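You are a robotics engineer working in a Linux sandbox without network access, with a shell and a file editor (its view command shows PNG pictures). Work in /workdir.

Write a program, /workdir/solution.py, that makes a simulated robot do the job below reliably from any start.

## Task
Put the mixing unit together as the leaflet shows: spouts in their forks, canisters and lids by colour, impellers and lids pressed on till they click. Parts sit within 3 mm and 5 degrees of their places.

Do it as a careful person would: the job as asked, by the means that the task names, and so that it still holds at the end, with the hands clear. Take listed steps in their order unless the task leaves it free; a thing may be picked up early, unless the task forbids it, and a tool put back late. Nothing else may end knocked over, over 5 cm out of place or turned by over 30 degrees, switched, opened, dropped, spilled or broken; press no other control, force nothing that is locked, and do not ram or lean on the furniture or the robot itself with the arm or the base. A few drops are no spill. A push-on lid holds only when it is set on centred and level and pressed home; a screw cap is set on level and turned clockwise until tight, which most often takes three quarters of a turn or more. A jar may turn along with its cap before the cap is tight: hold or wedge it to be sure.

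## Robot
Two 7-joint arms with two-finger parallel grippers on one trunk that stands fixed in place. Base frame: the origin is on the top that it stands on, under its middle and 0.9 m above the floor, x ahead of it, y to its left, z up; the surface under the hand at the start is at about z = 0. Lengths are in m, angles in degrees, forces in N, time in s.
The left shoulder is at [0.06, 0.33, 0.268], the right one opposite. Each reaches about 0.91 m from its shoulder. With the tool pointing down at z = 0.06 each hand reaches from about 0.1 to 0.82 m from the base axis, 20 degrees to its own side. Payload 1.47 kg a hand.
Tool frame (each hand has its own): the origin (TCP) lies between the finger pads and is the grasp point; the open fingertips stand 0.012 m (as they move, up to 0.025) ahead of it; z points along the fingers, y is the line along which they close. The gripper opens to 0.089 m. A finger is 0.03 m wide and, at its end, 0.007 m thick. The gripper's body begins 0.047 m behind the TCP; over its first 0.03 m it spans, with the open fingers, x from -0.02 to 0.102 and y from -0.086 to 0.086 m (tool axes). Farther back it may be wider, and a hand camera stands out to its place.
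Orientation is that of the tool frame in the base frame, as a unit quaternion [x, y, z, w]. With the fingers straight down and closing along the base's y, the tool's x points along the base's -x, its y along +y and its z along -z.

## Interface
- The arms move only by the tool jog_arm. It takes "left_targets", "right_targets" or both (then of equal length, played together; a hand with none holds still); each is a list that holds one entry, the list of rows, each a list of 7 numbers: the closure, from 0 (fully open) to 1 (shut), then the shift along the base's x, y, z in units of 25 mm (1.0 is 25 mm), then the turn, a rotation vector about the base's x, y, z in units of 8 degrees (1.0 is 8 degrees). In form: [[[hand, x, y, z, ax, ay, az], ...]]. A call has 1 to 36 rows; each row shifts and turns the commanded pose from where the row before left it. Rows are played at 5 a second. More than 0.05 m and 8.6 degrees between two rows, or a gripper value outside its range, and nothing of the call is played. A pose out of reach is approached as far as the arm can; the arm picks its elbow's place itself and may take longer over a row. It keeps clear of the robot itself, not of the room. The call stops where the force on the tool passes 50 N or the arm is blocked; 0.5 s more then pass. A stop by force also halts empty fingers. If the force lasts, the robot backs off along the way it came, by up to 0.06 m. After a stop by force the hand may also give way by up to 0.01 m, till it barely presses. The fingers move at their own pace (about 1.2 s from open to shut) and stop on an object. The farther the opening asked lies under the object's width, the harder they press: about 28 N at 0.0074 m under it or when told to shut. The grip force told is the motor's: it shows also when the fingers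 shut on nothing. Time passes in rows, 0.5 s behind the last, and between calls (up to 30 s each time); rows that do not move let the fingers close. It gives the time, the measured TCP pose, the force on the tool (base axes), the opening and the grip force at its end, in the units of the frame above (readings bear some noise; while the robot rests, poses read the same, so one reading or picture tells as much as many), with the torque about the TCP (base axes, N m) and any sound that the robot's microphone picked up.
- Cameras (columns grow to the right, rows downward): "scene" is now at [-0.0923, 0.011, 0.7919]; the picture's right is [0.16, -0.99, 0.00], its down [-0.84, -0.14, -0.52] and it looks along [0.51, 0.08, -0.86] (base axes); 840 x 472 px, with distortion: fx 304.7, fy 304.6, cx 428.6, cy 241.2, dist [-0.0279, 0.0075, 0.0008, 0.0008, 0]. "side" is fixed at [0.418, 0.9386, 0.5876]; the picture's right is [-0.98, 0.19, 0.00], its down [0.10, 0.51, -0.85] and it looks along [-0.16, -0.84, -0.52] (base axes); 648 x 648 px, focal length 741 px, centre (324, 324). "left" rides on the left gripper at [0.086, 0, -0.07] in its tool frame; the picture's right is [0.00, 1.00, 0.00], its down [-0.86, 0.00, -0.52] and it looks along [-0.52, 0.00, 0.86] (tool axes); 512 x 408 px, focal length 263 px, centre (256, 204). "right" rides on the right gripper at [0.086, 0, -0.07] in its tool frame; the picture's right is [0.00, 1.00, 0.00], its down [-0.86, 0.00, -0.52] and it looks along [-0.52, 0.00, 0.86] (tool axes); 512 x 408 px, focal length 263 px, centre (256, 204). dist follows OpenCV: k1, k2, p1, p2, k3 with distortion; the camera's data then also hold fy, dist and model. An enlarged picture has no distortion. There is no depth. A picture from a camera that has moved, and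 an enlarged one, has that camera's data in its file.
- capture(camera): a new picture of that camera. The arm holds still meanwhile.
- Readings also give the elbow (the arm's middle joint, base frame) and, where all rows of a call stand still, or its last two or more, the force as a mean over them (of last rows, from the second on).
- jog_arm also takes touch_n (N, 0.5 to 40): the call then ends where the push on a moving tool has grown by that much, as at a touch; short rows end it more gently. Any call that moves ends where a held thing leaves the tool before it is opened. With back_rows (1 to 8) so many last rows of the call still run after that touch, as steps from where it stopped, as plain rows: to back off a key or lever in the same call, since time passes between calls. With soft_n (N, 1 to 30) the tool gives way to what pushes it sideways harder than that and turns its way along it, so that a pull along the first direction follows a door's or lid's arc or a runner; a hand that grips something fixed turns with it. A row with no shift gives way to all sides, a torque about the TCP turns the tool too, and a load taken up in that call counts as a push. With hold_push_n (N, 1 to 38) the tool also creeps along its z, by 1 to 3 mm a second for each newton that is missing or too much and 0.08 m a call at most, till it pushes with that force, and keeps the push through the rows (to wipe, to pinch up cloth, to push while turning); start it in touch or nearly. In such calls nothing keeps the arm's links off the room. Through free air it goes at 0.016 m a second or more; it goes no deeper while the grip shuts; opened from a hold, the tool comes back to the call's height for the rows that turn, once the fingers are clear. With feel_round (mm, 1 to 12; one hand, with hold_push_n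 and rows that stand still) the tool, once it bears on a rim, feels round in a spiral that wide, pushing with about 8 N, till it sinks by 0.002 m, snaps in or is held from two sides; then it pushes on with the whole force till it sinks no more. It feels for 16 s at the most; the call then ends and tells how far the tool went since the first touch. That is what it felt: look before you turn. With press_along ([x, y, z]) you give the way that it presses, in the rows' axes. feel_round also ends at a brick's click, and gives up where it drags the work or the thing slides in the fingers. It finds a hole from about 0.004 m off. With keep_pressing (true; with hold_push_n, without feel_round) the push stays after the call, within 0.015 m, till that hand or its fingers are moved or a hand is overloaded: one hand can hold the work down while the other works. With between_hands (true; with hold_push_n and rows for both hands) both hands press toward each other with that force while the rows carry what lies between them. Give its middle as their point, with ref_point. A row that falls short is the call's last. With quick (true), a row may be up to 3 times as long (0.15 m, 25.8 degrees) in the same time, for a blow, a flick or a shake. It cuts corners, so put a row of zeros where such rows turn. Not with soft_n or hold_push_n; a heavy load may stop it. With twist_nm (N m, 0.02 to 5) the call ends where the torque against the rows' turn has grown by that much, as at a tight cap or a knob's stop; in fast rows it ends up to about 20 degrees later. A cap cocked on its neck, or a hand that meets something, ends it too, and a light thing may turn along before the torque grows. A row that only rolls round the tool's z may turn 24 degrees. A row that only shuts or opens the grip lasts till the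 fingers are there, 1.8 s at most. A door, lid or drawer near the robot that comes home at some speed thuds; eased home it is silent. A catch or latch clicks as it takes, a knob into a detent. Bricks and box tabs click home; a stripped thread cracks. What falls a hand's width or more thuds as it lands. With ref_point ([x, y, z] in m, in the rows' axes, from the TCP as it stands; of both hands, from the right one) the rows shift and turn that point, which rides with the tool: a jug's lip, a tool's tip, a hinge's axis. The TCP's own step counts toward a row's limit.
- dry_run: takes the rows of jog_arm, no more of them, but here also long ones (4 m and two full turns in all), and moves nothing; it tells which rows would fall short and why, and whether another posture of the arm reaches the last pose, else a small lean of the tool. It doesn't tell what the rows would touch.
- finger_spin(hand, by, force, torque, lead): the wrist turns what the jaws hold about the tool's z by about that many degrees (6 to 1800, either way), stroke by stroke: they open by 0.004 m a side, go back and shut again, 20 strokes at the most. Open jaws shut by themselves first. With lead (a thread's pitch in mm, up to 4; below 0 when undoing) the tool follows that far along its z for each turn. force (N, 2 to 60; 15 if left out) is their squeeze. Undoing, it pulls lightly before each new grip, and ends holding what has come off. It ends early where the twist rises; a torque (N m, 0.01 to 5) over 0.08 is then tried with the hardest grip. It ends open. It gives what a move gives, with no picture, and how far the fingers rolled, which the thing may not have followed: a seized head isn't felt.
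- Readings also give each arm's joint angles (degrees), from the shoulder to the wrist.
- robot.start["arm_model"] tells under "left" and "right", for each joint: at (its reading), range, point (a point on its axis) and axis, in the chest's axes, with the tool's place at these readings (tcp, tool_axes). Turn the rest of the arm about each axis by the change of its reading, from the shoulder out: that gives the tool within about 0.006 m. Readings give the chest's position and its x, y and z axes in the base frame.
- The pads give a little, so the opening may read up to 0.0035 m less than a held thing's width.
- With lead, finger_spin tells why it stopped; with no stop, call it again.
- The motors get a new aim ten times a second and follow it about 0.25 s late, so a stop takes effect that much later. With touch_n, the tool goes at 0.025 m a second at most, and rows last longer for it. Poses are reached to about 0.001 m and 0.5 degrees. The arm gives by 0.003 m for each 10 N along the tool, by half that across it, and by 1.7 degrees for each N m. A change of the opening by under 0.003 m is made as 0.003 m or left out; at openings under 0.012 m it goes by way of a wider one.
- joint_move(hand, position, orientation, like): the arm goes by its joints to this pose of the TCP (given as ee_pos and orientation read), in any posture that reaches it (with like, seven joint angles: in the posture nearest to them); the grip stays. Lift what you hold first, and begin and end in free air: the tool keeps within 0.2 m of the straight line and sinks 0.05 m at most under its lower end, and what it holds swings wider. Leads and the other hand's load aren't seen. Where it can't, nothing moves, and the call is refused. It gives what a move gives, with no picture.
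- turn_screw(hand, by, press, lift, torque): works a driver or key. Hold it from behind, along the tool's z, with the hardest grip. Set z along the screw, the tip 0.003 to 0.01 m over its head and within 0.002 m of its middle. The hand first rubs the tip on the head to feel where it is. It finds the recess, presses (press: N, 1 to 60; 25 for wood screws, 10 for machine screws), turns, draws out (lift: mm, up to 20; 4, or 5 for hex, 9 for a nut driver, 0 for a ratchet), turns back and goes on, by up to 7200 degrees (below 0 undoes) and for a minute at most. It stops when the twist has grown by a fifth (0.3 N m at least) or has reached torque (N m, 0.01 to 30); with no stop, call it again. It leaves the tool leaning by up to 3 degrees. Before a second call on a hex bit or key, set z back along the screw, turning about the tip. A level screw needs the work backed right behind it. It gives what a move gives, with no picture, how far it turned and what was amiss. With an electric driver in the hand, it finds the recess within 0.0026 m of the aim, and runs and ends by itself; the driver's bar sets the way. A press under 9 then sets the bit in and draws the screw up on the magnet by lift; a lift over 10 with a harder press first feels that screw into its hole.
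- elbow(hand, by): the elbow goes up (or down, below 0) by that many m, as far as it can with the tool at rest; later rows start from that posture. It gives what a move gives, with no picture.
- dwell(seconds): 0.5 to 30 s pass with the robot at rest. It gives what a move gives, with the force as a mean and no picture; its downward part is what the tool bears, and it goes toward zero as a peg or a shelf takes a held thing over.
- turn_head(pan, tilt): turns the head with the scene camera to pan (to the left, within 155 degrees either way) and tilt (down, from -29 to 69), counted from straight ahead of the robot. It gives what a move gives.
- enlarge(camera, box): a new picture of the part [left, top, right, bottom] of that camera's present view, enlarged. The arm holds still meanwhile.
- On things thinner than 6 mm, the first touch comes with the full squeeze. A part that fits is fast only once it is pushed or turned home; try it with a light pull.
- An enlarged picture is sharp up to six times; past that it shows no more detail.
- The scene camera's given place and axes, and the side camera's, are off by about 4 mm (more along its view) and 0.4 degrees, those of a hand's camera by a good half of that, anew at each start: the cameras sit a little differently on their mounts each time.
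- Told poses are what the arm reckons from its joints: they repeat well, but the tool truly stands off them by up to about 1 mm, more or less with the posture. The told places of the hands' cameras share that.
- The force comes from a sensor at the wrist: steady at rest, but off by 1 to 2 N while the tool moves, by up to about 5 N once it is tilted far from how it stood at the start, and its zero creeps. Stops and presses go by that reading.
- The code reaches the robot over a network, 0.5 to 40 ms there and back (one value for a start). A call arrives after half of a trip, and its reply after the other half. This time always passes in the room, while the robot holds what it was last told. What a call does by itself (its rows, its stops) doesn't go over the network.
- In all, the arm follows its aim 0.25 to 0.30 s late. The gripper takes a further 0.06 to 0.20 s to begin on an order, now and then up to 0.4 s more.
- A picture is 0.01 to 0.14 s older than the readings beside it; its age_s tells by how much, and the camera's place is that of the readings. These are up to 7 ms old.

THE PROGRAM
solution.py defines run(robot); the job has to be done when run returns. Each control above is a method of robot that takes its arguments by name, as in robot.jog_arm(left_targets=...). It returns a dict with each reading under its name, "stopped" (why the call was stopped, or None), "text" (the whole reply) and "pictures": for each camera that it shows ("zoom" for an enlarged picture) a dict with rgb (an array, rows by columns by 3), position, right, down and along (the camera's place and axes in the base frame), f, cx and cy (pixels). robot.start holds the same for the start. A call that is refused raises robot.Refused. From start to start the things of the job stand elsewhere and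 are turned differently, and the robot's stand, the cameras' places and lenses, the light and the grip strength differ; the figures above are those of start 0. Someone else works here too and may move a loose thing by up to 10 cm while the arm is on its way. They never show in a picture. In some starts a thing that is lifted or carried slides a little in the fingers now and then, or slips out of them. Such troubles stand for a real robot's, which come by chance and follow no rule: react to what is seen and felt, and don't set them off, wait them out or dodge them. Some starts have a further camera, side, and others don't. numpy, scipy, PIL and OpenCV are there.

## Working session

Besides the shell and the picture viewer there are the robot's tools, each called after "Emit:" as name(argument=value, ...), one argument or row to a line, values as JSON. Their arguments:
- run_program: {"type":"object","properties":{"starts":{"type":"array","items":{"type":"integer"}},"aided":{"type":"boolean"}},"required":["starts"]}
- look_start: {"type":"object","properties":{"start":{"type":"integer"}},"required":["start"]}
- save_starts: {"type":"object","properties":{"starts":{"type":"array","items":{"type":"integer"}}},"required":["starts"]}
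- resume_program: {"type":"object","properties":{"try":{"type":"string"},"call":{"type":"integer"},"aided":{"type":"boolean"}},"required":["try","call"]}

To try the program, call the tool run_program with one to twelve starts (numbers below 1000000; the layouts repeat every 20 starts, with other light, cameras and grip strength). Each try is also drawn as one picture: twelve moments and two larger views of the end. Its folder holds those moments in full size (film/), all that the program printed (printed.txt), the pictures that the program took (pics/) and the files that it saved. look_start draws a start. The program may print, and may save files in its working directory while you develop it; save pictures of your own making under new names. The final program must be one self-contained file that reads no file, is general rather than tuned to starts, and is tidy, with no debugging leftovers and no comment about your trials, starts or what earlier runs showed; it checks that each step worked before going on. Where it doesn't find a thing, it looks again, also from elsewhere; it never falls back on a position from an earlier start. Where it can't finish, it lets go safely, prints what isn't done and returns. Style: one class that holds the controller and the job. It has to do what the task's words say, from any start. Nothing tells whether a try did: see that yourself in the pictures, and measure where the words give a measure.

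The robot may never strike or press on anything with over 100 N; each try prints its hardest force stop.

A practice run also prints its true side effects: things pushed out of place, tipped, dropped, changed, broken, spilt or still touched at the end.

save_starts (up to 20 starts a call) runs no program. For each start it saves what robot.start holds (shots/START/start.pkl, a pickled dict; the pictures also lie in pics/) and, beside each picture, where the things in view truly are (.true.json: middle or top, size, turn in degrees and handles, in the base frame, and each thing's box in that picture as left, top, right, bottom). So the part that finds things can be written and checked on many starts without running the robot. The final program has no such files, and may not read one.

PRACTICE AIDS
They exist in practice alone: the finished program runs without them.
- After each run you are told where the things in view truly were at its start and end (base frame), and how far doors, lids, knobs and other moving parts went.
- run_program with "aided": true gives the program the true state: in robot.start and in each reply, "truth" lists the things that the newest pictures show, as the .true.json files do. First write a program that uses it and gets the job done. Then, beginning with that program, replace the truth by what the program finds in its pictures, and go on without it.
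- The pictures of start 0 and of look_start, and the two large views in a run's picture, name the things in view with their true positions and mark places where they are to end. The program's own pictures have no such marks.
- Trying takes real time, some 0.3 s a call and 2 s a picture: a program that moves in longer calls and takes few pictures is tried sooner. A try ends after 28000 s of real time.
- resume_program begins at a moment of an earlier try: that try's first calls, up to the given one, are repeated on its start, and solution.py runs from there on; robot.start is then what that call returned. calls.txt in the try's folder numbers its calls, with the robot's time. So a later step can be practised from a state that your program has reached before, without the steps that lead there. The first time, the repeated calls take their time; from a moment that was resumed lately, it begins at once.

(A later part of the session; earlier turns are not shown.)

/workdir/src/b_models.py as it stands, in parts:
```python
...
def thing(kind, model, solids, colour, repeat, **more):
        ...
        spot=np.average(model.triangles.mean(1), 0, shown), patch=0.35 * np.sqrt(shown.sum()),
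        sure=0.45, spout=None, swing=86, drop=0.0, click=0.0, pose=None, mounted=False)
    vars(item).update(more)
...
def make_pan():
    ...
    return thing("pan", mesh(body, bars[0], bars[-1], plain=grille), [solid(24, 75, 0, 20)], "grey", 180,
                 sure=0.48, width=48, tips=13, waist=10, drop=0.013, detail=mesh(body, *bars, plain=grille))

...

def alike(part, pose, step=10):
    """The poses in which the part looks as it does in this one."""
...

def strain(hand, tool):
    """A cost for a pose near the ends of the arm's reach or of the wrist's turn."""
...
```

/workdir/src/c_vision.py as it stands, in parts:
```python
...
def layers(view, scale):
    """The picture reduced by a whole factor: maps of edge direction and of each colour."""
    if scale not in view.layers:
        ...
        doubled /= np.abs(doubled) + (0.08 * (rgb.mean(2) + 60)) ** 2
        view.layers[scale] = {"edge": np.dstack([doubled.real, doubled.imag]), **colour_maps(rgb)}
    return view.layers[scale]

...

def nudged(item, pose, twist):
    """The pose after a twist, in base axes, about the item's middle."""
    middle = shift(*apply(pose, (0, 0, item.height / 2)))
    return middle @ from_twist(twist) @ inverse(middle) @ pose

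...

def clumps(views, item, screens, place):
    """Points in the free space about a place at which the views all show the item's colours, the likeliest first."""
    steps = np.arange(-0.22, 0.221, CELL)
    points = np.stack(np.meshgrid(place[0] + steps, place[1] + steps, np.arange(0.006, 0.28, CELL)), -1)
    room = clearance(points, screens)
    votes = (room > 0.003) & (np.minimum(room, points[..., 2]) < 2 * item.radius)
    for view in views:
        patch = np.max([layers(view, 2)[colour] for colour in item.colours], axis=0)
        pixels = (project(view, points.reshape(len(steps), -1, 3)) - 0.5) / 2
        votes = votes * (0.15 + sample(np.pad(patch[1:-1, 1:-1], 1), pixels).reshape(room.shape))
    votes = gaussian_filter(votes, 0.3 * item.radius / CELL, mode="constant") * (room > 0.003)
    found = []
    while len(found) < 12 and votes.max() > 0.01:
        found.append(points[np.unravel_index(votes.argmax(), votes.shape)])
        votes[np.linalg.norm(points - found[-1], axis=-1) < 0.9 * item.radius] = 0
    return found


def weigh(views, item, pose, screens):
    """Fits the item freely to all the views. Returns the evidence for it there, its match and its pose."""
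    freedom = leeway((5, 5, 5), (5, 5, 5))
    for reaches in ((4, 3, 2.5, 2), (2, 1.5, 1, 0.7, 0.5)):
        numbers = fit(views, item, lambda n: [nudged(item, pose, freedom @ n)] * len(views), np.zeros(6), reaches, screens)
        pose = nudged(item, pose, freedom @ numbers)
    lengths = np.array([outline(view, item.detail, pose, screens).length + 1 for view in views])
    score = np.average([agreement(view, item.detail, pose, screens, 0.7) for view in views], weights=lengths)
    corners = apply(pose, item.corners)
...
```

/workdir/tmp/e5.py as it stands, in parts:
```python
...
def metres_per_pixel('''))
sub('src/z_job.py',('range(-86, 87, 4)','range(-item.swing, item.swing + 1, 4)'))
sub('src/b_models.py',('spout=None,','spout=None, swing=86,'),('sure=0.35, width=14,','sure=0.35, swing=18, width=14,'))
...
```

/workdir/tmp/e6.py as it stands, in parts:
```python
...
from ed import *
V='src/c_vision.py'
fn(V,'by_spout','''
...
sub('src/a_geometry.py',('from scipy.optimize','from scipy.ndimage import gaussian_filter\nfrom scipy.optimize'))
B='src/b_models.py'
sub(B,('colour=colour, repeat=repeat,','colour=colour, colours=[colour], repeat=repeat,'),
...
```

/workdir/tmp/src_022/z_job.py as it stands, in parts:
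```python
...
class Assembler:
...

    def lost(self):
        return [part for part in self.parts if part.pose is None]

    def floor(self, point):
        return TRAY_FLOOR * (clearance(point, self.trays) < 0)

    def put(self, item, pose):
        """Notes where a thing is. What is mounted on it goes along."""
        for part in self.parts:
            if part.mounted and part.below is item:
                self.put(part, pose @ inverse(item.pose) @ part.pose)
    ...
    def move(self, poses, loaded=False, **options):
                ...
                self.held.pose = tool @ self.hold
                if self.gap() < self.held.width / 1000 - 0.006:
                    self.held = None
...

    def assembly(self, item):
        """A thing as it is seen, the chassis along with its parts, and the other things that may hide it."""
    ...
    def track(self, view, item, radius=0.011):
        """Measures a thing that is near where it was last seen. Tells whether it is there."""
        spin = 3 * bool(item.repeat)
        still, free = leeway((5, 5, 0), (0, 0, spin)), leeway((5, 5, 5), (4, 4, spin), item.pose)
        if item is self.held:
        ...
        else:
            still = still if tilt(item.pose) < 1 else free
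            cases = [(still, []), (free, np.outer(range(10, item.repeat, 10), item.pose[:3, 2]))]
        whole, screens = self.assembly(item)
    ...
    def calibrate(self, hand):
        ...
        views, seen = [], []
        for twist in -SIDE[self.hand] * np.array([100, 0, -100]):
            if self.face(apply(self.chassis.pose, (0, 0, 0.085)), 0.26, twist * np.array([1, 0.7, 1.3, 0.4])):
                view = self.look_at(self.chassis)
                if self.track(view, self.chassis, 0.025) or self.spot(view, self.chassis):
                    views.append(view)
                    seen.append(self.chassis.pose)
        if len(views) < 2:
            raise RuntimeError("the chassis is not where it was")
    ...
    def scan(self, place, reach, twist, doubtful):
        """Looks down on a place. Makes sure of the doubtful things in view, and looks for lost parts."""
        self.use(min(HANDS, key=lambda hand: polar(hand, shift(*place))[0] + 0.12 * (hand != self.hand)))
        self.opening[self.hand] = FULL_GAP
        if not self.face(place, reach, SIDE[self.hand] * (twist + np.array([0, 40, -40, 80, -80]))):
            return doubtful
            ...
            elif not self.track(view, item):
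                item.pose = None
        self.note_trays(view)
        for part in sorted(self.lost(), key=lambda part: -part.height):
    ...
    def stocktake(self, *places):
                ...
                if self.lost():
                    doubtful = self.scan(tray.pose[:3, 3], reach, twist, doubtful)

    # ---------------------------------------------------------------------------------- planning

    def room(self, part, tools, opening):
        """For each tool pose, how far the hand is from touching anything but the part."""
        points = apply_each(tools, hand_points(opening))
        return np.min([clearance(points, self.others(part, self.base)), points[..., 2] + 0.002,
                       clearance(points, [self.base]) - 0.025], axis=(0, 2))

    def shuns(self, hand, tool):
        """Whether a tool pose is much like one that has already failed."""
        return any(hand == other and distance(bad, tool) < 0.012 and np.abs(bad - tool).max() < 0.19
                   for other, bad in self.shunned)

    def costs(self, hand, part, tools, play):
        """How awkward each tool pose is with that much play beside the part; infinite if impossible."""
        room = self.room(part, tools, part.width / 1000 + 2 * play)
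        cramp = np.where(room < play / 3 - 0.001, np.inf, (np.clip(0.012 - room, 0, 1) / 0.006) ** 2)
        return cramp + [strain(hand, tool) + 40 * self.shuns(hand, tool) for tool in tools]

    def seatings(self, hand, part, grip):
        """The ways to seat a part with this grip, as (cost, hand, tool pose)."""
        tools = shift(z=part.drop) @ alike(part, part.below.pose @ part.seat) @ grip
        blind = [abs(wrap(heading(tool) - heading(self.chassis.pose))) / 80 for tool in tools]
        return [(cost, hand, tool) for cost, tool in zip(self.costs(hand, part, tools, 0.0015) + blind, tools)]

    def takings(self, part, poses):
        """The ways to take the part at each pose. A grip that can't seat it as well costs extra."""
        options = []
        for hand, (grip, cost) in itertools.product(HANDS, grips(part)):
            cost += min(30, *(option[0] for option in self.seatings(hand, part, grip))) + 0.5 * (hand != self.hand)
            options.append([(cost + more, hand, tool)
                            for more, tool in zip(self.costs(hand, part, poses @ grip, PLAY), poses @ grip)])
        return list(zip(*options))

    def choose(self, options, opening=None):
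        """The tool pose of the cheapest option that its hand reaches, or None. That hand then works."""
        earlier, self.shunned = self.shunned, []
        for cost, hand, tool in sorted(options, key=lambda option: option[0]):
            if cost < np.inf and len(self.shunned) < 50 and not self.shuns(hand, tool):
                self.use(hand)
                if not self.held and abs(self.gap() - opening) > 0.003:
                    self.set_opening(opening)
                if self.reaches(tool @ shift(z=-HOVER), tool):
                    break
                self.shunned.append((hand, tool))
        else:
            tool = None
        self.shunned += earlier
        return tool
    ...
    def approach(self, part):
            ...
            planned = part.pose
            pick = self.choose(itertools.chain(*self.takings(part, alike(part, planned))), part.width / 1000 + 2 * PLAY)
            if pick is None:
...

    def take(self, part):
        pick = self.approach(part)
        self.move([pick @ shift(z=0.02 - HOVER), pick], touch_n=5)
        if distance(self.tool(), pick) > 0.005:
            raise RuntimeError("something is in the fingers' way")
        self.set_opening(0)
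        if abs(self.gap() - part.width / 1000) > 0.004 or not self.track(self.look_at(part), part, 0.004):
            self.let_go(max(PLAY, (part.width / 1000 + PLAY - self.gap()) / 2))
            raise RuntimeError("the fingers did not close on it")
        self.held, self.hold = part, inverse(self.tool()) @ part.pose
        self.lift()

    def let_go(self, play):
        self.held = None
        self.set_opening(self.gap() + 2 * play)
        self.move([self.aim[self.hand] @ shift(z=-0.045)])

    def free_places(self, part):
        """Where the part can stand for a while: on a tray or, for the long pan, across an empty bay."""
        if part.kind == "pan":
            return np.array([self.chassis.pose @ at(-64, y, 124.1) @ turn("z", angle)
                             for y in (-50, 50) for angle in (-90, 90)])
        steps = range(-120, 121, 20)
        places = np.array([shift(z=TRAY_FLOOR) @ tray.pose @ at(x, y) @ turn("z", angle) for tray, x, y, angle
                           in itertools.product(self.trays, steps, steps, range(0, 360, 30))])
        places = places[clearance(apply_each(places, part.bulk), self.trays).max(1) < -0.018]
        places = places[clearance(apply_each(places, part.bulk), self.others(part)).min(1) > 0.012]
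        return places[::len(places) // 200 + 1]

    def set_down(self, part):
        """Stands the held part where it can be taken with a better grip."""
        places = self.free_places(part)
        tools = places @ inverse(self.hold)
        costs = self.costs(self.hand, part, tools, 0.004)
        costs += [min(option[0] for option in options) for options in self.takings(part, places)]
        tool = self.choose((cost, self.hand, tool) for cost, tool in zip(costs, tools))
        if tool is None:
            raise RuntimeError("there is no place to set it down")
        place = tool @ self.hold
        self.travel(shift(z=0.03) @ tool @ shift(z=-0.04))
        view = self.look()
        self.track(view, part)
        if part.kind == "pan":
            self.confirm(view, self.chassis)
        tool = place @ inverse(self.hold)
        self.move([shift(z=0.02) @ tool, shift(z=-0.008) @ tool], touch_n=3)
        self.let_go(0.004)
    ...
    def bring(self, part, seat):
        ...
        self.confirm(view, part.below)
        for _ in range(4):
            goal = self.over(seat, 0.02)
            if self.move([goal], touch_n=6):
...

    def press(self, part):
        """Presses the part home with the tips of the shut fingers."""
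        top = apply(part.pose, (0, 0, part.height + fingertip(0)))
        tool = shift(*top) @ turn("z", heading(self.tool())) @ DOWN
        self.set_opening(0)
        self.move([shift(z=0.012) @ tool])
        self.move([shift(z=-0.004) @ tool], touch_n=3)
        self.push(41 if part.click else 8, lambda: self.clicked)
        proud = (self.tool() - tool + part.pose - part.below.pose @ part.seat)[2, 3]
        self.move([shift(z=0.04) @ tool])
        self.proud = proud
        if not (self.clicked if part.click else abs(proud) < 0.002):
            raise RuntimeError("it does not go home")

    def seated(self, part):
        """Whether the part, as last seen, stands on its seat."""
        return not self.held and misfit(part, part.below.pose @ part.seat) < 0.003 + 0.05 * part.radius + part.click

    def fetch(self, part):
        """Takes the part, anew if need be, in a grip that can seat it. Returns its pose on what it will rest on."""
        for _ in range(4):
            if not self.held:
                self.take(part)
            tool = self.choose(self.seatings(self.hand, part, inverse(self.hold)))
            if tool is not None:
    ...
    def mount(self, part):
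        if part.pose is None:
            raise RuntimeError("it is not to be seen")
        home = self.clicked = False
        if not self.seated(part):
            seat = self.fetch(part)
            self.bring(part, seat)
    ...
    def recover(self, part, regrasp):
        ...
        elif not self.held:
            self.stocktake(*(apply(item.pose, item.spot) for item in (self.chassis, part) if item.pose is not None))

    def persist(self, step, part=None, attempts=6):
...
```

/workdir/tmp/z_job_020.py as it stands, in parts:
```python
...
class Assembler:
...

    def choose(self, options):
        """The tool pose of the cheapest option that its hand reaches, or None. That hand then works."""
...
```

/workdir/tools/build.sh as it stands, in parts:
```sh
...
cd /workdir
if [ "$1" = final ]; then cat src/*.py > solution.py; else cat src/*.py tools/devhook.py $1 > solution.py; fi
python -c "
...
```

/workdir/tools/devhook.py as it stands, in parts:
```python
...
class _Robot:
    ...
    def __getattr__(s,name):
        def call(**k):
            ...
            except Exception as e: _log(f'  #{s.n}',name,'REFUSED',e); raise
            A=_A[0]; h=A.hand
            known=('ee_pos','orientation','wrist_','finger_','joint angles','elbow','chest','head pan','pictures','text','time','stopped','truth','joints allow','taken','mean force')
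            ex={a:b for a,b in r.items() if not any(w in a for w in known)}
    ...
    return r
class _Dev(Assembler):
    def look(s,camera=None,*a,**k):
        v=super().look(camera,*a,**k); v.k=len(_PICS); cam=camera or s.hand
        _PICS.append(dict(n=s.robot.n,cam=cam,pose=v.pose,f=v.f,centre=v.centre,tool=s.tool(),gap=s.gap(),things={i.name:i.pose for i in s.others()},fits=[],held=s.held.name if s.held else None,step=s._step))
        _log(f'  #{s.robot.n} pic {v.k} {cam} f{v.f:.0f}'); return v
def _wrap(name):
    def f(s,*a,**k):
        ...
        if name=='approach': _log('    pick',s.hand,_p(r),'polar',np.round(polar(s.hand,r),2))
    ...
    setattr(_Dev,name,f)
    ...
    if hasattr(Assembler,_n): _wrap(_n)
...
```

```bash
cd /workdir && export OMP_NUM_THREADS=1
python - <<'E'
import sys; sys.path.insert(0,'tools')
from ed import *
sub('src/c_vision.py',
('''        view.layers[scale] = {"edge": np.dstack([doubled.real, doubled.imag]), **colour_maps(rgb)}
''','''        maps = view.layers[scale] = {"edge": np.dstack([doubled.real, doubled.imag]), **colour_maps(rgb)}
        ruled = np.linalg.norm(cv2.GaussianBlur(maps["edge"] * maps["grey"][..., None], (0, 0), 3), axis=2)
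        maps["striped"] = np.clip(4 * ruled - 2, 0, 1)
'''),
('maps of edge direction and of each colour.','maps of edge direction, of each colour and of stripes.'))
fn('src/c_vision.py','clumps','''
def clumps(views, item, screens, place):
    """Points in the free space about a place at which the views all show the item's colours, the likeliest first.

    Colour that a known thing accounts for counts little."""
    steps = np.arange(-0.22, 0.221, CELL)
    points = np.stack(np.meshgrid(place[0] + steps, place[1] + steps, np.arange(0.006, 0.28, CELL)), -1)
    room = clearance(points, screens)
    votes = (room > 0.003) & (np.minimum(room, points[..., 2]) < 2 * item.radius)
    for view in views:
        patch = np.max([layers(view, 2)[colour] for colour in item.colours], axis=0)
        fresh = np.pad(np.ones_like(patch[2:, 2:]), 1)
        for screen in [*view.screens, *screens]:
            triangles = screen.model.triangles[np.isin(screen.model.colours, ["", *item.colours])]
            for corners in project(view, apply(screen.pose, triangles)) / 2:
                if np.abs(corners).max() < 2000:
                    cv2.fillConvexPoly(fresh, corners.astype(int), 0.4)
        pixels = (project(view, points.reshape(len(steps), -1, 3)) - 0.5) / 2
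        votes = votes * (0.15 + sample(patch * fresh, pixels).reshape(room.shape))
    votes = gaussian_filter(votes, 0.3 * item.radius / CELL, mode="constant") * (room > 0.003)
    found = []
    while len(found) < 12 and votes.max() > 2 * 0.15 ** len(views):
        found.append(points[np.unravel_index(votes.argmax(), votes.shape)])
        votes[np.linalg.norm(points - found[-1], axis=-1) < 0.9 * item.radius] = 0
    return found
''')
sub('src/b_models.py',('''sure=0.48, width=48, tips=13, waist=10, drop=0.013, detail=mesh(body, *bars, plain=grille))''',
'''sure=0.48, colours=["striped", "black"], detail=mesh(body, *bars, plain=grille),
                 width=48, tips=13, waist=10, drop=0.013)'''))
E
cd tools && N=4 python hu.py "40:pan:15,18,20"; python - <<'E'
from lib import *
ims=[]
for k in (15,18,16):
    v=runview('40',k)[0]; L=layers(v,2); print(v.size,v.f)
    ims+= [cv2.resize(v.rgb,None,fx=.5,fy=.5).astype(np.uint8),(np.dstack([L['striped'],L['black'],L['black']*0])*255).astype(np.uint8)]
mont(ims,4,'/workdir/tmp/m2.png',1,['']*6)
E
```

```text
40:pan:15,18,20 1.8s [205, 42, 158] [253, 70, 114] [177, -54, 258] [253, 126, 70] [217, -86, 62] 12
  327 0.70 [196.  67. 126.] tilt 1 6.7s
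  -5 0.27 [265.  48. 127.] tilt 171 7.4s
  -0 0.19 [217. -45. 261.] tilt 78 5.9s
  0 0.39 [201.  80. 112.] tilt 15 6.2s
[512 408] 269.0
[512 408] 269.0
[512 408] 269.0
```

View /workdir/tmp/m2.png

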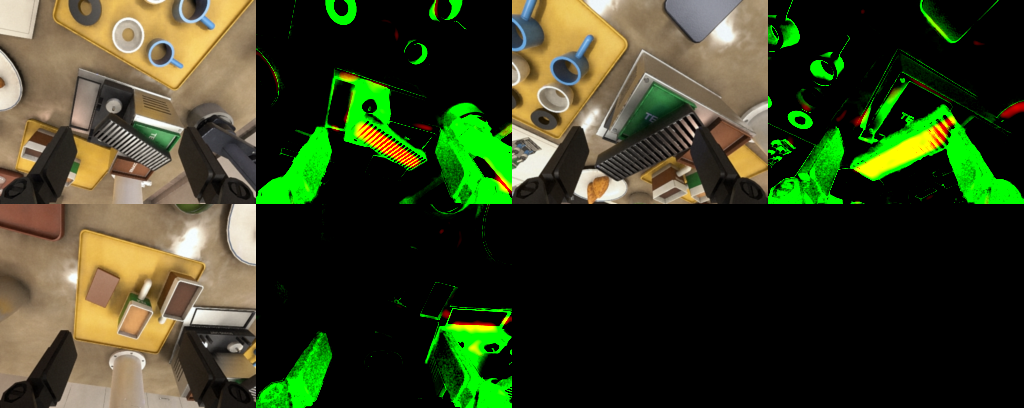

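```bash
cd /workdir && export OMP_NUM_THREADS=1 && python - <<'E'
import sys; sys.path.insert(0,'tools')
from ed import *
M='src/b_models.py'; J='src/z_job.py'
sub(M,('''def alike(part, pose, step=10):''','''def odd_grips(part):
    """Like grips, for a part that has fallen: across its width or its height, from any side that is up.

    They cost less the more they leave of the pad around the place of touch, and the less of the turn to upright."""
    spins, along = {"pan": ((90, 270), 55), "canister": ((0, 180), 25), "lid": ((0, 180), 30)}.get(
        part.kind, (range(0, 360, 15), 0))
    rise = max(0, 1000 * part.height - part.waist - 10)
    jaws = [turn("z", spin) @ at(x, 0, part.waist + z)
            for spin in spins for x in {0, -along, along} for z in {0, -rise, rise}]
    jaws += [at(0, y, 500 * part.height) @ turn("x", roll) for roll in (-90, 90) for y in {0, -rise / 2, rise / 2}]
    for jaw, lean in itertools.product(jaws, range(0, 360, 15)):
        way = jaw @ turn("y", lean) @ DOWN
        _, slant, upward = (part.pose @ way)[2, :3]
        if abs(slant) < 0.6 and upward < -0.45:
            cost = (180 - tilt(way)) / 4 + 5 * abs(slant) + distance(jaw, at(z=part.waist)) / 0.02
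            for margin, side in itertools.product((2, 3.5, 6, 12), (0, -1, 1)):
                yield way @ at(side * (16 - margin), 0, margin - 1000 * fingertip(span(part, way))), cost + 12 / margin


def span(part, grip):
    """The part's size between the fingers."""
    return part.height if abs(grip[2, 1]) > 0.7 else part.width / 1000


def tipped(part, grip, degrees):
    """The part's pose once it is tipped over its edge so that the hand which holds it leans less."""
    pose = from_twist(np.r_[0, 0, 0, np.radians(degrees) * unit(np.cross(grip[:3, 2], (0, 0, -1)))])
    edge = part.corners[apply(pose, part.corners)[:, 2].argmin()]
    return shift(*edge * (1, 1, 0) - apply(pose, edge)) @ pose


def alike(part, pose, step=10):'''),
('''pose=None, mounted=False)''','''pose=None, place=None, upset=False, mounted=False)'''))

fn(J,'lost','''
    def lost(self):
        """The parts whose places are unknown and that are taken to stand upright."""
        return [part for part in self.parts if part.pose is None and not part.upset]

    def lose(self, part):
        """Forgets how a part lies, but not where it was last."""
        if part.pose is not None:
            part.place, part.pose = middle_of(part, part.pose), None
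''')
sub('src/c_vision.py',('''def nudged(item, pose, twist):
    """The pose after a twist, in base axes, about the item's middle."""
    middle = shift(*apply(pose, (0, 0, item.height / 2)))
''','''def middle_of(item, pose):
    return apply(pose, (0, 0, item.height / 2))


def nudged(item, pose, twist):
    """The pose after a twist, in base axes, about the item's middle."""
    middle = shift(*middle_of(item, pose))
'''))
sub(J,('self.gap() < self.held.width / 1000 - 0.006','self.gap() < span(self.held, inverse(self.hold)) - 0.006'))
fn(J,'lift','''
    def lift(self, height=HOVER):
        """Backs the hand off along its axis, or else straight up. A held part goes straight up first."""
        aim, first = self.aim[self.hand], 0.015 * bool(self.held)
        ways = [[shift(z=first) @ aim, shift(z=first) @ aim @ shift(z=first - height)], [aim @ shift(z=-height)]]
        self.move(next(filter(self.passes, ways), [shift(z=height) @ aim]))
''')
sub(J,('''    def assembly(self, item):''','''    def sides(self, point, reach):
        """Points the hand's camera at a point from up to three sides, one after the other."""
        for twist in -SIDE[self.hand] * np.array([100, 0, -100]):
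            if self.face(point, reach, twist * np.array([1, 0.7, 1.3, 0.4])):
                yield

    def use_nearest(self, place):
        """Makes the hand that is best placed to look at a place the working one, and has it open."""
        self.use(min(HANDS, key=lambda hand: polar(hand, shift(*place))[0] + 0.12 * (hand != self.hand)))
        self.opening[self.hand] = FULL_GAP

    def assembly(self, item):'''),
('''        for twist in -SIDE[self.hand] * np.array([100, 0, -100]):
            if self.face(apply(self.chassis.pose, (0, 0, 0.085)), 0.26, twist * np.array([1, 0.7, 1.3, 0.4])):
                view = self.look_at(self.chassis)
                if self.track(view, self.chassis, 0.025) or self.spot(view, self.chassis):
                    views.append(view)
                    seen.append(self.chassis.pose)
''','''        for _ in self.sides(apply(self.chassis.pose, (0, 0, 0.085)), 0.26):
            view = self.look_at(self.chassis)
            if self.track(view, self.chassis, 0.025) or self.spot(view, self.chassis):
                views.append(view)
                seen.append(self.chassis.pose)
'''),
('''        self.use(min(HANDS, key=lambda hand: polar(hand, shift(*place))[0] + 0.12 * (hand != self.hand)))
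        self.opening[self.hand] = FULL_GAP
        if not self.face''','''        self.use_nearest(place)
        if not self.face'''),
('''                item.pose = None
''','''                self.lose(item)
'''),
('''        spin = 3 * bool(item.repeat)
''','''        spin = 3 * bool(item.repeat or tilt(item.pose) > 5)
'''),
('''            still = still if tilt(item.pose) < 1 else free
''',''),
('''                    doubtful = self.scan(tray.pose[:3, 3], reach, twist, doubtful)
''','''                    doubtful = self.scan(tray.pose[:3, 3], reach, twist, doubtful)
        for part in self.lost():
            part.upset = True

    def examine(self, part, middle):
        """Finds from close views how a part lies about a point. Tells whether it is there."""
        around = middle + 1.3 * part.radius * np.r_[np.eye(3), -np.eye(3)]
        views = [self.look(points=around) for _ in self.sides(middle, 0.28)]
        if len(views) > 1:
            evidence, score, pose = tumble(views, part, self.others(), middle)
            if evidence > 0 and score > 0.5:
                part.pose = pose if tilt(pose) > 3 else shift(*pose[:3, 3]) @ turn("z", heading(pose))
        return part.pose is not None

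    def hunt(self, part):
        """Looks for a part that may lie anyhow: where it was last, then about the chassis and the trays."""
        places = [part.place] + [item.pose[:3, 3] for item in (self.chassis, *self.trays)]
        for place in [place * (1, 1, 0) + (0, 0, 0.06) for place in places if place is not None]:
            self.use_nearest(place)
            views = [self.look() for _ in self.sides(place, 0.33)]
            for middle in clumps(views, part, self.others(), place) if len(views) > 1 else []:
                evidence, score, pose = tumble(views, part, self.others(), middle)
                if evidence > 0 and score > 0.42 and self.examine(part, middle_of(part, pose)):
                    return
        raise RuntimeError("it is not to be seen")
'''))
fn(J,'room','''
    def room(self, part, tools, opening):
        """For each tool pose, how far the hand is from touching anything but the part."""
        points = apply_each(tools, hand_points(opening))
        return np.min([clearance(points, self.others(part, self.base)), clearance(points, [self.base]) - 0.025,
                       2 * (points[..., 2] - self.floor(points)) - 0.001], axis=(0, 2))
''')
fn(J,'costs','''
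    def options(self, hand, part, tools, width, play, costs):
        """Each tool pose, with that much play beside a width, as (cost, hand, pose, opening).

        To the given costs come those for being cramped, strained, or low over the bench's unknown things."""
        opening = min(width + 2 * play, FULL_GAP)
        room = self.room(part, tools, opening)
        cramp = np.where(room < play / 3 - 0.001, np.inf, (np.clip(0.012 - room, 0, 1) / 0.006) ** 2)
        rear = apply_each(tools, hand_points(0)[hand_points(0)[:, 2] < -0.06])
        risk = np.max((0.08 - rear[..., 2]).clip(0) * (clearance(rear, self.trays) > 0), axis=1) / 0.01
        return [(cost + strain(hand, tool) + 40 * self.shuns(hand, tool), hand, tool, opening)
                for cost, tool in zip(cramp + risk + costs, tools)]
''')
fn(J,'seatings','''
    def seatings(self, hand, part, grip):
        """The options for seating a part with this grip. The camera sees the seat best from the chassis's front."""
        tools = shift(z=part.drop) @ alike(part, part.below.pose @ part.seat) @ grip
        aside = np.abs([wrap(heading(tool) - heading(self.chassis.pose)) for tool in tools])
        costs = aside / 80 + (aside / 130) ** 4 if tilt(grip) > 128 else np.inf
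        return self.options(hand, part, tools, span(part, grip), 0.0015, costs)
''')
fn(J,'takings','''
    def takings(self, part, poses):
        """The options for taking the part at each pose. A grip that can't seat it as well costs extra."""
        options = []
        for hand, (grip, cost) in itertools.product(HANDS, grips(part)):
            cost += min(30, *(option[0] for option in self.seatings(hand, part, grip))) + 0.5 * (hand != self.hand)
            options.append(self.options(hand, part, poses @ grip, span(part, grip), PLAY, cost))
        return list(zip(*options))

    def pickings(self, part):
        """The options for taking the part as it lies."""
        options = []
        if tilt(part.pose) < 40:
            options += itertools.chain(*self.takings(part, alike(part, part.pose)))
        if part.upset:
            for width, group in itertools.groupby(odd_grips(part), lambda way: span(part, way[0])):
                ways, costs = map(np.array, zip(*group))
                tools = part.pose @ ways
                free = clearance(apply_each(tools, hand_points(width + PLAY)), [part]).min(1) > 0.001
                for hand in HANDS:
                    options += self.options(hand, part, tools[free], width, PLAY, costs[free] + 40)
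        return options
''')
sub(J,('''    def choose(self, options, opening=None):''','''    def choose(self, options):'''),
('for cost, hand, tool in sorted(options','for cost, hand, tool, opening in sorted(options'),
('''self.choose(itertools.chain(*self.takings(part, alike(part, planned))), part.width / 1000 + 2 * PLAY)''','self.choose(self.pickings(part))'))
fn(J,'take','''
    def take(self, part):
        pick = self.approach(part)
        planned, width = part.pose, span(part, inverse(part.pose) @ pick)
        self.move([pick @ shift(z=0.02 - HOVER), pick], touch_n=5)
        if distance(self.tool(), pick) > 0.005:
            raise RuntimeError("something is in the fingers' way")
        if not self.track(self.look_at(part), part, 0.004) or misfit(part, planned) > 0.012:
            raise RuntimeError("it is not where it was")
        part.upset = True
        self.set_opening(0)
        if abs(self.gap() - width) > 0.004 or not self.track(self.look_at(part), part, 0.004):
            self.let_go(max(PLAY, (width + PLAY - self.gap()) / 2))
            raise RuntimeError("the fingers did not close on it")
        self.held, self.hold = part, inverse(self.tool()) @ part.pose
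        self.lift()
''')
sub(J,('''        self.move([self.aim[self.hand] @ shift(z=-0.045)])
''','''        self.lift(0.045)
'''))
fn(J,'free_places','''
    def free_places(self, part):
        """Where the part can stand for a while on a tray."""
        steps = range(-120, 121, 20)
        places = np.array([shift(z=TRAY_FLOOR) @ tray.pose @ at(x, y) @ turn("z", angle) for tray, x, y, angle
                           in itertools.product(self.trays, steps, steps, range(0, 360, 30))])
        places = places[clearance(apply_each(places, part.bulk), self.trays).max(1) < -0.018]
        places = places[clearance(apply_each(places, part.bulk), self.others(part)).min(1) > 0.012]
        return np.random.default_rng(0).permutation(places)[:250]

    def standings(self, part):
        """The options for standing the held part where it can be taken with a better grip.

        The long pan goes across an empty bay. A part that is held askew goes on edge, as upright as may be."""
        grip, options = inverse(self.hold), []
        lean = 180 - tilt(grip)
        places = self.free_places(part)
        if part.kind == "pan" and lean < 45:
            places = np.array([self.chassis.pose @ at(-64, y, 124.1) @ turn("z", angle)
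                               for y in (-50, 50) for angle in (-90, 90)])
        later = np.array([min(45, *(option[0] for option in ways)) for ways in self.takings(part, places)])
        for left in {max(0, lean - limit) for limit in (70, 58, 45, 30)} if lean > 45 else [0]:
            poses = places @ tipped(part, grip, left)
            space = clearance(apply_each(poses, part.bulk), self.others(part)).min(1).clip(1e-4)
            options += self.options(self.hand, part, poses @ grip, self.gap(), 0.004,
                                    later + left / 3 + 0.15 * bool(left) / space)
        return options
''')
fn(J,'set_down','''
    def set_down(self, part):
        tool = self.choose(self.standings(part))
        if tool is None:
            raise RuntimeError("there is no place to set it down")
        place = tool @ self.hold
        self.travel(shift(z=0.03) @ tool @ shift(z=-0.04))
        view = self.look()
        self.track(view, part)
        if place[2, 3] > 0.1:
            self.confirm(view, self.chassis)
        tool = place @ inverse(self.hold)
        self.move([shift(z=0.02) @ tool, shift(z=-0.008) @ tool], touch_n=3)
        self.let_go(0.004)
        if tilt(place) > 3:
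            self.lose(part)
''')
fn(J,'press','''
    def press(self, part):
        """Presses the part home with the tips of the shut fingers."""
        top = shift(*apply(part.pose, (0, 0, part.height))) @ turn("z", heading(self.tool()))
        spins, leans = np.transpose([*itertools.product(range(-180, 180, 15), (0, -25, 25))])
        tools = [top @ turn("z", spin) @ turn("y", lean) @ shift(-0.015 * np.sign(lean), 0, fingertip(0)) @ DOWN
                 for spin, lean in zip(spins, leans)]
        tool = self.choose(option for hand in HANDS for option in self.options(
            hand, part, tools, 0, 0, np.abs(spins) / 30 + np.abs(leans) + 4 * (hand != self.hand)))
        if tool is None:
            raise RuntimeError("no hand can press it")
        self.travel(shift(z=0.025) @ tool)
        self.move([shift(z=0.012) @ tool])
        self.move([shift(z=-0.004) @ tool], touch_n=3)
        self.push(41 if part.click else 8, lambda: self.clicked)
        proud = (self.tool() - tool + part.pose - part.below.pose @ part.seat)[2, 3]
        self.move([shift(z=0.04) @ tool])
        self.proud = proud
        if not (self.clicked if part.click else abs(proud) < 0.002):
            raise RuntimeError("it does not go home")
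''')
sub(J,('''            if not self.held:
                self.take(part)
''','''            if part.pose is None:
                self.hunt(part)
            if not self.held:
                self.take(part)
'''),
('''        for _ in range(4):
            if part.pose is None''','''        for _ in range(5):
            if part.pose is None'''),
('''            raise RuntimeError("it is not to be seen")
        home =''','''            self.hunt(part)
        home ='''),
('''            self.stocktake(*(apply(item.pose, item.spot) for item in (self.chassis, part) if item.pose is not None))
''','''            places = [apply(item.pose, item.spot) for item in (self.chassis, part) if item.pose is not None]
            if part.upset:
                self.lose(part)
            self.stocktake(*np.minimum(places, (1, 1, 0.12)))
'''))
sub('tools/devhook.py',("'stocktake overview calibrate scan approach take bring insert let_go check mount press recover set_down find right_up hand_over'","'stocktake overview calibrate scan approach take bring insert let_go mount press recover set_down hunt examine inspect'"),
("class _Dev(Assembler):","""_tumble=tumble
def tumble(views,item,screens,middle):
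    t=time.process_time(); r=_tumble(views,item,screens,middle)
    _log(f'    tumble {item.name} seed',(middle*1000).round().tolist(),f'ev {r[0]:.0f} {r[1]:.2f}',_p(r[2]),f'T{tilt(r[2]):.0f} {time.process_time()-t:.1f}s')
    for v in views: _PICS[v.k]['fits'].append((item.name,r[1],r[2]))
    return r
class _Dev(Assembler):"""),
("        if name=='calibrate'","        if name=='take': _log('    lean',round(180-tilt(s.hold)))\n        if name=='calibrate'"))
E
cat > tools/drop.py <<'E'

# ---- DEV: own drops (opens the fingers in mid carry)
_KINDS=None; _P=0.4
_bring=_Dev.bring
def _dropbring(s,part,seat):
    if not hasattr(s,'_rng'): s._rng=np.random.default_rng(int(abs(s.robot.start['pictures']['scene']['position'][0])*1e5)+_SALT); s._done=set()
    if part.name not in s._done:
        s._done.add(part.name)
        if s._rng.random()<_P and (_KINDS is None or part.kind in _KINDS):
            top=max(apply(i.pose,i.corners)[:,2].max() for i in s.others(part,s.base,s.leaflet))
            way=s.rows(s.route(s.over(seat,max(top+0.015-(part.below.pose@seat)[2,3],0.05))))[1]
            k=int(s._rng.integers(0,len(way)))
            s.move(way[:k+1]); s.held=None; s.opening[s.hand]=s.gap()+0.008
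            s.move(way[k:k+3]); s.set_opening(0)
            _log(' DROP',part.name,_p(part.pose)); raise RuntimeError('DROPPED')
    return _bring(s,part,seat)
_Dev.bring=_dropbring
_SALT=0
E
tools/build.sh tools/drop.py; grep -n "shunned" src/z_job.py
```

```text
built
18:        self.shunned = []
364:                   for other, bad in self.shunned)
409:        earlier, self.shunned = self.shunned, []
411:            if cost < np.inf and len(self.shunned) < 50 and not self.shuns(hand, tool):
417:                self.shunned.append((hand, tool))
420:        self.shunned += earlier
432:            self.shunned.append((self.hand, pick))
603:        self.shunned = []
```

```bash
cd /workdir && export OMP_NUM_THREADS=1 && cd tools && python - <<'E'
from ed import *
sub('tools/t6.py',("c,h,tool=min(itertools.chain(*A.takings(p,alike(p,p.pose))),key=lambda o:o[0])","c,h,tool,_=min(A.pickings(p),key=lambda o:o[0])"),("c,h,tl=min(o","c,h,tl,_=min(o"))
E
cat > t13.py <<'E'
# odd grips offline
from t6 import *
A=setup(0)
def lay(p,R,x=0.28,y=0.5):
    T=R.copy(); T[:3,3]=x,y,0; T[2,3]=0.004-apply(T,p.corners)[:,2].min(); return T
P={p.name:p for p in A.parts}; P['coffee lid'].pose=None
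for n,R in [('pan',turn('x',180)),('pan',turn('y',90)),('tea impeller',turn('x',116)),('tea chamber',turn('y',18)@turn('x',90)),('tea chamber',turn('x',180)),('tea funnel',turn('x',73)),('tea funnel',turn('x',180)),('tea cover',turn('x',180)),('tea canister',turn('x',90)),('tea canister',turn('y',-90)),('tea canister',turn('x',180)),('tea lid',turn('x',180))]:
    p=P[n]; old=p.pose; p.pose=lay(p,turn('z',40)@R,0.33,0.49); p.upset=True; t=time.time(); O=sorted(A.pickings(p),key=lambda o:o[0]); t1=time.time()-t
    c,h,tool,op=O[0]; A.hand=h; A.held=p; A.hold=inverse(tool)@p.pose; A.gap=lambda:op-0.012; t=time.time(); S=sorted(A.standings(p),key=lambda o:o[0])
    print(f'{n} T{tilt(p.pose):.0f}: {sum(o[0]<1e9 for o in O)}/{len(O)} c{c:.0f} open{op*1000:.0f} tooltilt{180-tilt(tool):.0f} phi{180-tilt(A.hold):.0f} {t1:.1f}s | set c{S[0][0]:.0f} tool{180-tilt(S[0][2]):.0f} left{tilt(S[0][2]@A.hold):.0f} n{sum(o[0]<1e9 for o in S)} {time.time()-t:.1f}s',flush=True)
    A.held=None; p.pose=old
E
(python t6.py 0 3 7 13 19 1 4 > /tmp/a.txt &  python t13.py; wait); cat /tmp/a.txt
```

```text
pan T180: 245/1160 c77 open60 tooltilt60 phi120 0.3s | set c44 tool30 left90 n6 1.7s
pan T90: 157/320 c64 open32 tooltilt15 phi90 0.1s | set c28 tool58 left32 n29 1.5s
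tea impeller T116: 38/1506 c74 open26 tooltilt4 phi120 0.3s | set c30 tool45 left75 n243 1.6s
tea chamber T90: 837/3452 c56 open59 tooltilt60 phi30 0.8s | set c4 tool30 left0 n32 2.2s
tea chamber T180: 2594/9128 c76 open59 tooltilt60 phi120 2.7s | set c34 tool45 left75 n56 2.5s
tea funnel T73: 661/2400 c50 open67 tooltilt59 phi15 0.6s | set c1 tool15 left0 n75 0.8s
tea funnel T180: 706/5184 c76 open67 tooltilt60 phi120 1.5s | set c36 tool30 left90 n70 0.9s
tea cover T180: 532/5184 c77 open67 tooltilt60 phi120 1.4s | set c36 tool30 left90 n87 0.9s
tea canister T90: 460/1208 c64 open82 tooltilt15 phi90 0.3s | set c15 tool58 left32 n220 2.7s
tea canister T90: 788/2736 c62 open64 tooltilt15 phi75 0.6s | set c10 tool58 left17 n242 2.7s
tea canister T180: 985/2812 c78 open64 tooltilt60 phi120 0.6s | set c28 tool45 left75 n171 2.7s
tea lid T180: 93/1256 c85 open66 tooltilt30 phi150 0.3s | set cinf tool70 left80 n0 0.8s
0 21r 4r 2r 1r 1r 1r 1r 2r 2r 1l 5r 3r 5l
3 9l 3l 2l 3l 2l 2l 1l 3l 2l 5l 5l 7r 5l
7 13l 5l 2r 1r 1r 1r 1r 2r 2r 5l 5l 4r 4l
13 18r 9r 3r 1r 2l 1l 1r 2r 2r 6l 3l 4r 4l
19 13l 6l 4r 2l 2l 1l 1r 2r 2r 6l 3l 4r 4l
1 10l 5l 2r 1r 2l 1l 1r 2r 2r 7l 4l 4r 4l
4 14l 3l 2r 1r 1r 1r 1r 2r 2r 3l 5l 4r 4l
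```

```bash
cd /workdir && export OMP_NUM_THREADS=1 && cd tools && python - <<'E'
from ed import *
M='src/b_models.py'; J='src/z_job.py'
sub(M,('itertools.product(jaws, range(0, 360, 15))','itertools.product(jaws, range(0, 360, 10))'),
('cost = (180 - tilt(way)) / 4 + 5 * abs(slant) + distance(jaw, at(z=part.waist)) / 0.02','cost = max(0, 140 - tilt(way)) / 1.5 + 8 * (abs(slant) + upward) + distance(jaw, at(z=part.waist)) / 0.02'),
('''def strain(hand, tool):''','''def wrist_joint(hand, tools):
    """Where the wrist's bulky joint is for each tool pose: beside the hand's axis, toward the shoulder."""
    wrists, axes = apply_each(tools, WRIST[None])[:, 0], tools[:, :3, 2]
    inward = ((*SHOULDER[hand], 0) - wrists) * (1, 1, 0)
    return wrists + 0.076 * unit(np.cross(axes, np.cross(inward, axes)))


def strain(hand, tool):'''))
sub(J,('''        room = self.room(part, tools, opening)
        cramp''','''        joint = wrist_joint(hand, tools)
        room = np.min([self.room(part, tools, opening), joint[:, 2] - 0.075,
                       clearance(joint, self.others(part, self.base)) - 0.05], axis=0)
        cramp'''),
('''        for left in {max(0, lean - limit) for limit in (70, 58, 45, 30)} if lean > 45 else [0]:
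            poses = places @ tipped(part, grip, left)
''','''        tilts = {max(0, lean - limit) for limit in (68, 55, 42, 25)}
        for left, fall in itertools.product(tilts, (0, 0.012, 0.025)) if lean > 45 else [(0, 0)]:
            poses = shift(z=fall) @ places @ tipped(part, grip, left)
'''),
('later + left / 3 + 0.15 * bool(left) / space','later + left + 400 * fall + 0.15 * bool(left) / space'),
('''        tool = place @ inverse(self.hold)
        self.move([shift(z=0.02) @ tool, shift(z=-0.008) @ tool], touch_n=3)
        self.let_go(0.004)
        if tilt(place) > 3:
''','''        tool, askew = place @ inverse(self.hold), tilt(self.hold) < 135
        self.move([shift(z=0.02) @ tool, shift(z=0 if askew else -0.008) @ tool], touch_n=3)
        self.let_go(0.004)
        if askew:
'''),
('''        tools = [top @ turn("z", spin) @ turn("y", lean) @ shift(-0.015 * np.sign(lean), 0, fingertip(0)) @ DOWN
                 for spin, lean in zip(spins, leans)]
''','''        tools = top @ [turn("z", spin) @ turn("y", lean) @ shift(-0.015 * np.sign(lean), 0, fingertip(0)) @ DOWN
                       for spin, lean in zip(spins, leans)]
'''),
('costs[free] + 40','costs[free] + 48'))
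E
(python t6.py 0 3 7 13 19 > /tmp/a.txt &  python t13.py; wait); cat /tmp/a.txt
```

```text
pan T180: 345/1704 c104 open60 tooltilt60 phi120 0.5s | set c96 tool42 left78 n52 2.0s
pan T90: 236/496 c75 open32 tooltilt0 phi90 0.1s | set c48 tool68 left22 n91 2.0s
tea impeller T116: 62/2418 c87 open26 tooltilt16 phi100 0.7s | set c60 tool55 left45 n1123 2.5s
tea chamber T90: 1235/5108 c50 open59 tooltilt50 phi40 1.7s | set c5 tool40 left0 n30 2.9s
tea chamber T180: 3766/13144 c103 open59 tooltilt60 phi120 4.9s | set c85 tool42 left78 n227 2.9s
tea funnel T73: 977/3456 c43 open67 tooltilt33 phi40 0.9s | set c3 tool40 left0 n44 0.8s
tea funnel T180: 1162/7488 c103 open67 tooltilt60 phi120 2.3s | set c81 tool55 left65 n349 1.3s
tea cover T180: 726/7488 c104 open67 tooltilt60 phi120 2.4s | set c88 tool55 left65 n365 1.2s
tea canister T90: 639/1768 c75 open82 tooltilt0 phi90 0.5s | set c31 tool68 left22 n780 3.4s
tea canister T90: 1170/3912 c65 open64 tooltilt20 phi70 1.1s | set c23 tool55 left15 n736 3.4s
tea canister T180: 1451/4048 c106 open64 tooltilt60 phi120 1.4s | set c73 tool55 left65 n685 3.3s
tea lid T180: 137/1832 c115 open66 tooltilt60 phi120 0.5s | set c85 tool55 left65 n194 1.1s
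0 21r 4r 2r 1r 1r 1r 1r 2r 2r 1l 5r 3r 5l
3 9l 3l 2l 3l 2l 2l 1l 3l 2l 5l 5l 7r 5l
7 13l 5l 2r 1r 1r 1r 1r 2r 2r 5l 5l 4r 4l
13 18r 9r 3r 1r 2l 1l 1r 2r 2r 6l 3l 4r 4l
19 13l 6l 4r 2l 2l 1l 1r 2r 2r 6l 3l 4r 4l
```

```bash
cd /workdir && export OMP_NUM_THREADS=1 && cd tools && python - <<'E'
from ed import *
sub('tools/devhook.py',("            A=_A[0]; h=A.hand\n","            A=_A[0]; h=A.hand; s.truth=r.get('truth')\n"),
("step=s._step))","step=s._step,truth=s.robot.truth))"),
("        if name=='calibrate'","""        if name=='examine':
            for t in s.robot.truth or []:
                if a[0].kind in t['name'].split()[-1] and np.linalg.norm(np.array(t['centre'])-a[1])<0.06: _log('    TRUE',t['centre'],'yaw',t.get('yaw'),'tilt',t.get('tilt'),'mine',None if a[0].pose is None else middle_of(a[0],a[0].pose).round(4).tolist())
        if name=='calibrate'"""))
E
cd ..; tools/build.sh tools/drop.py
```

```text
built
```

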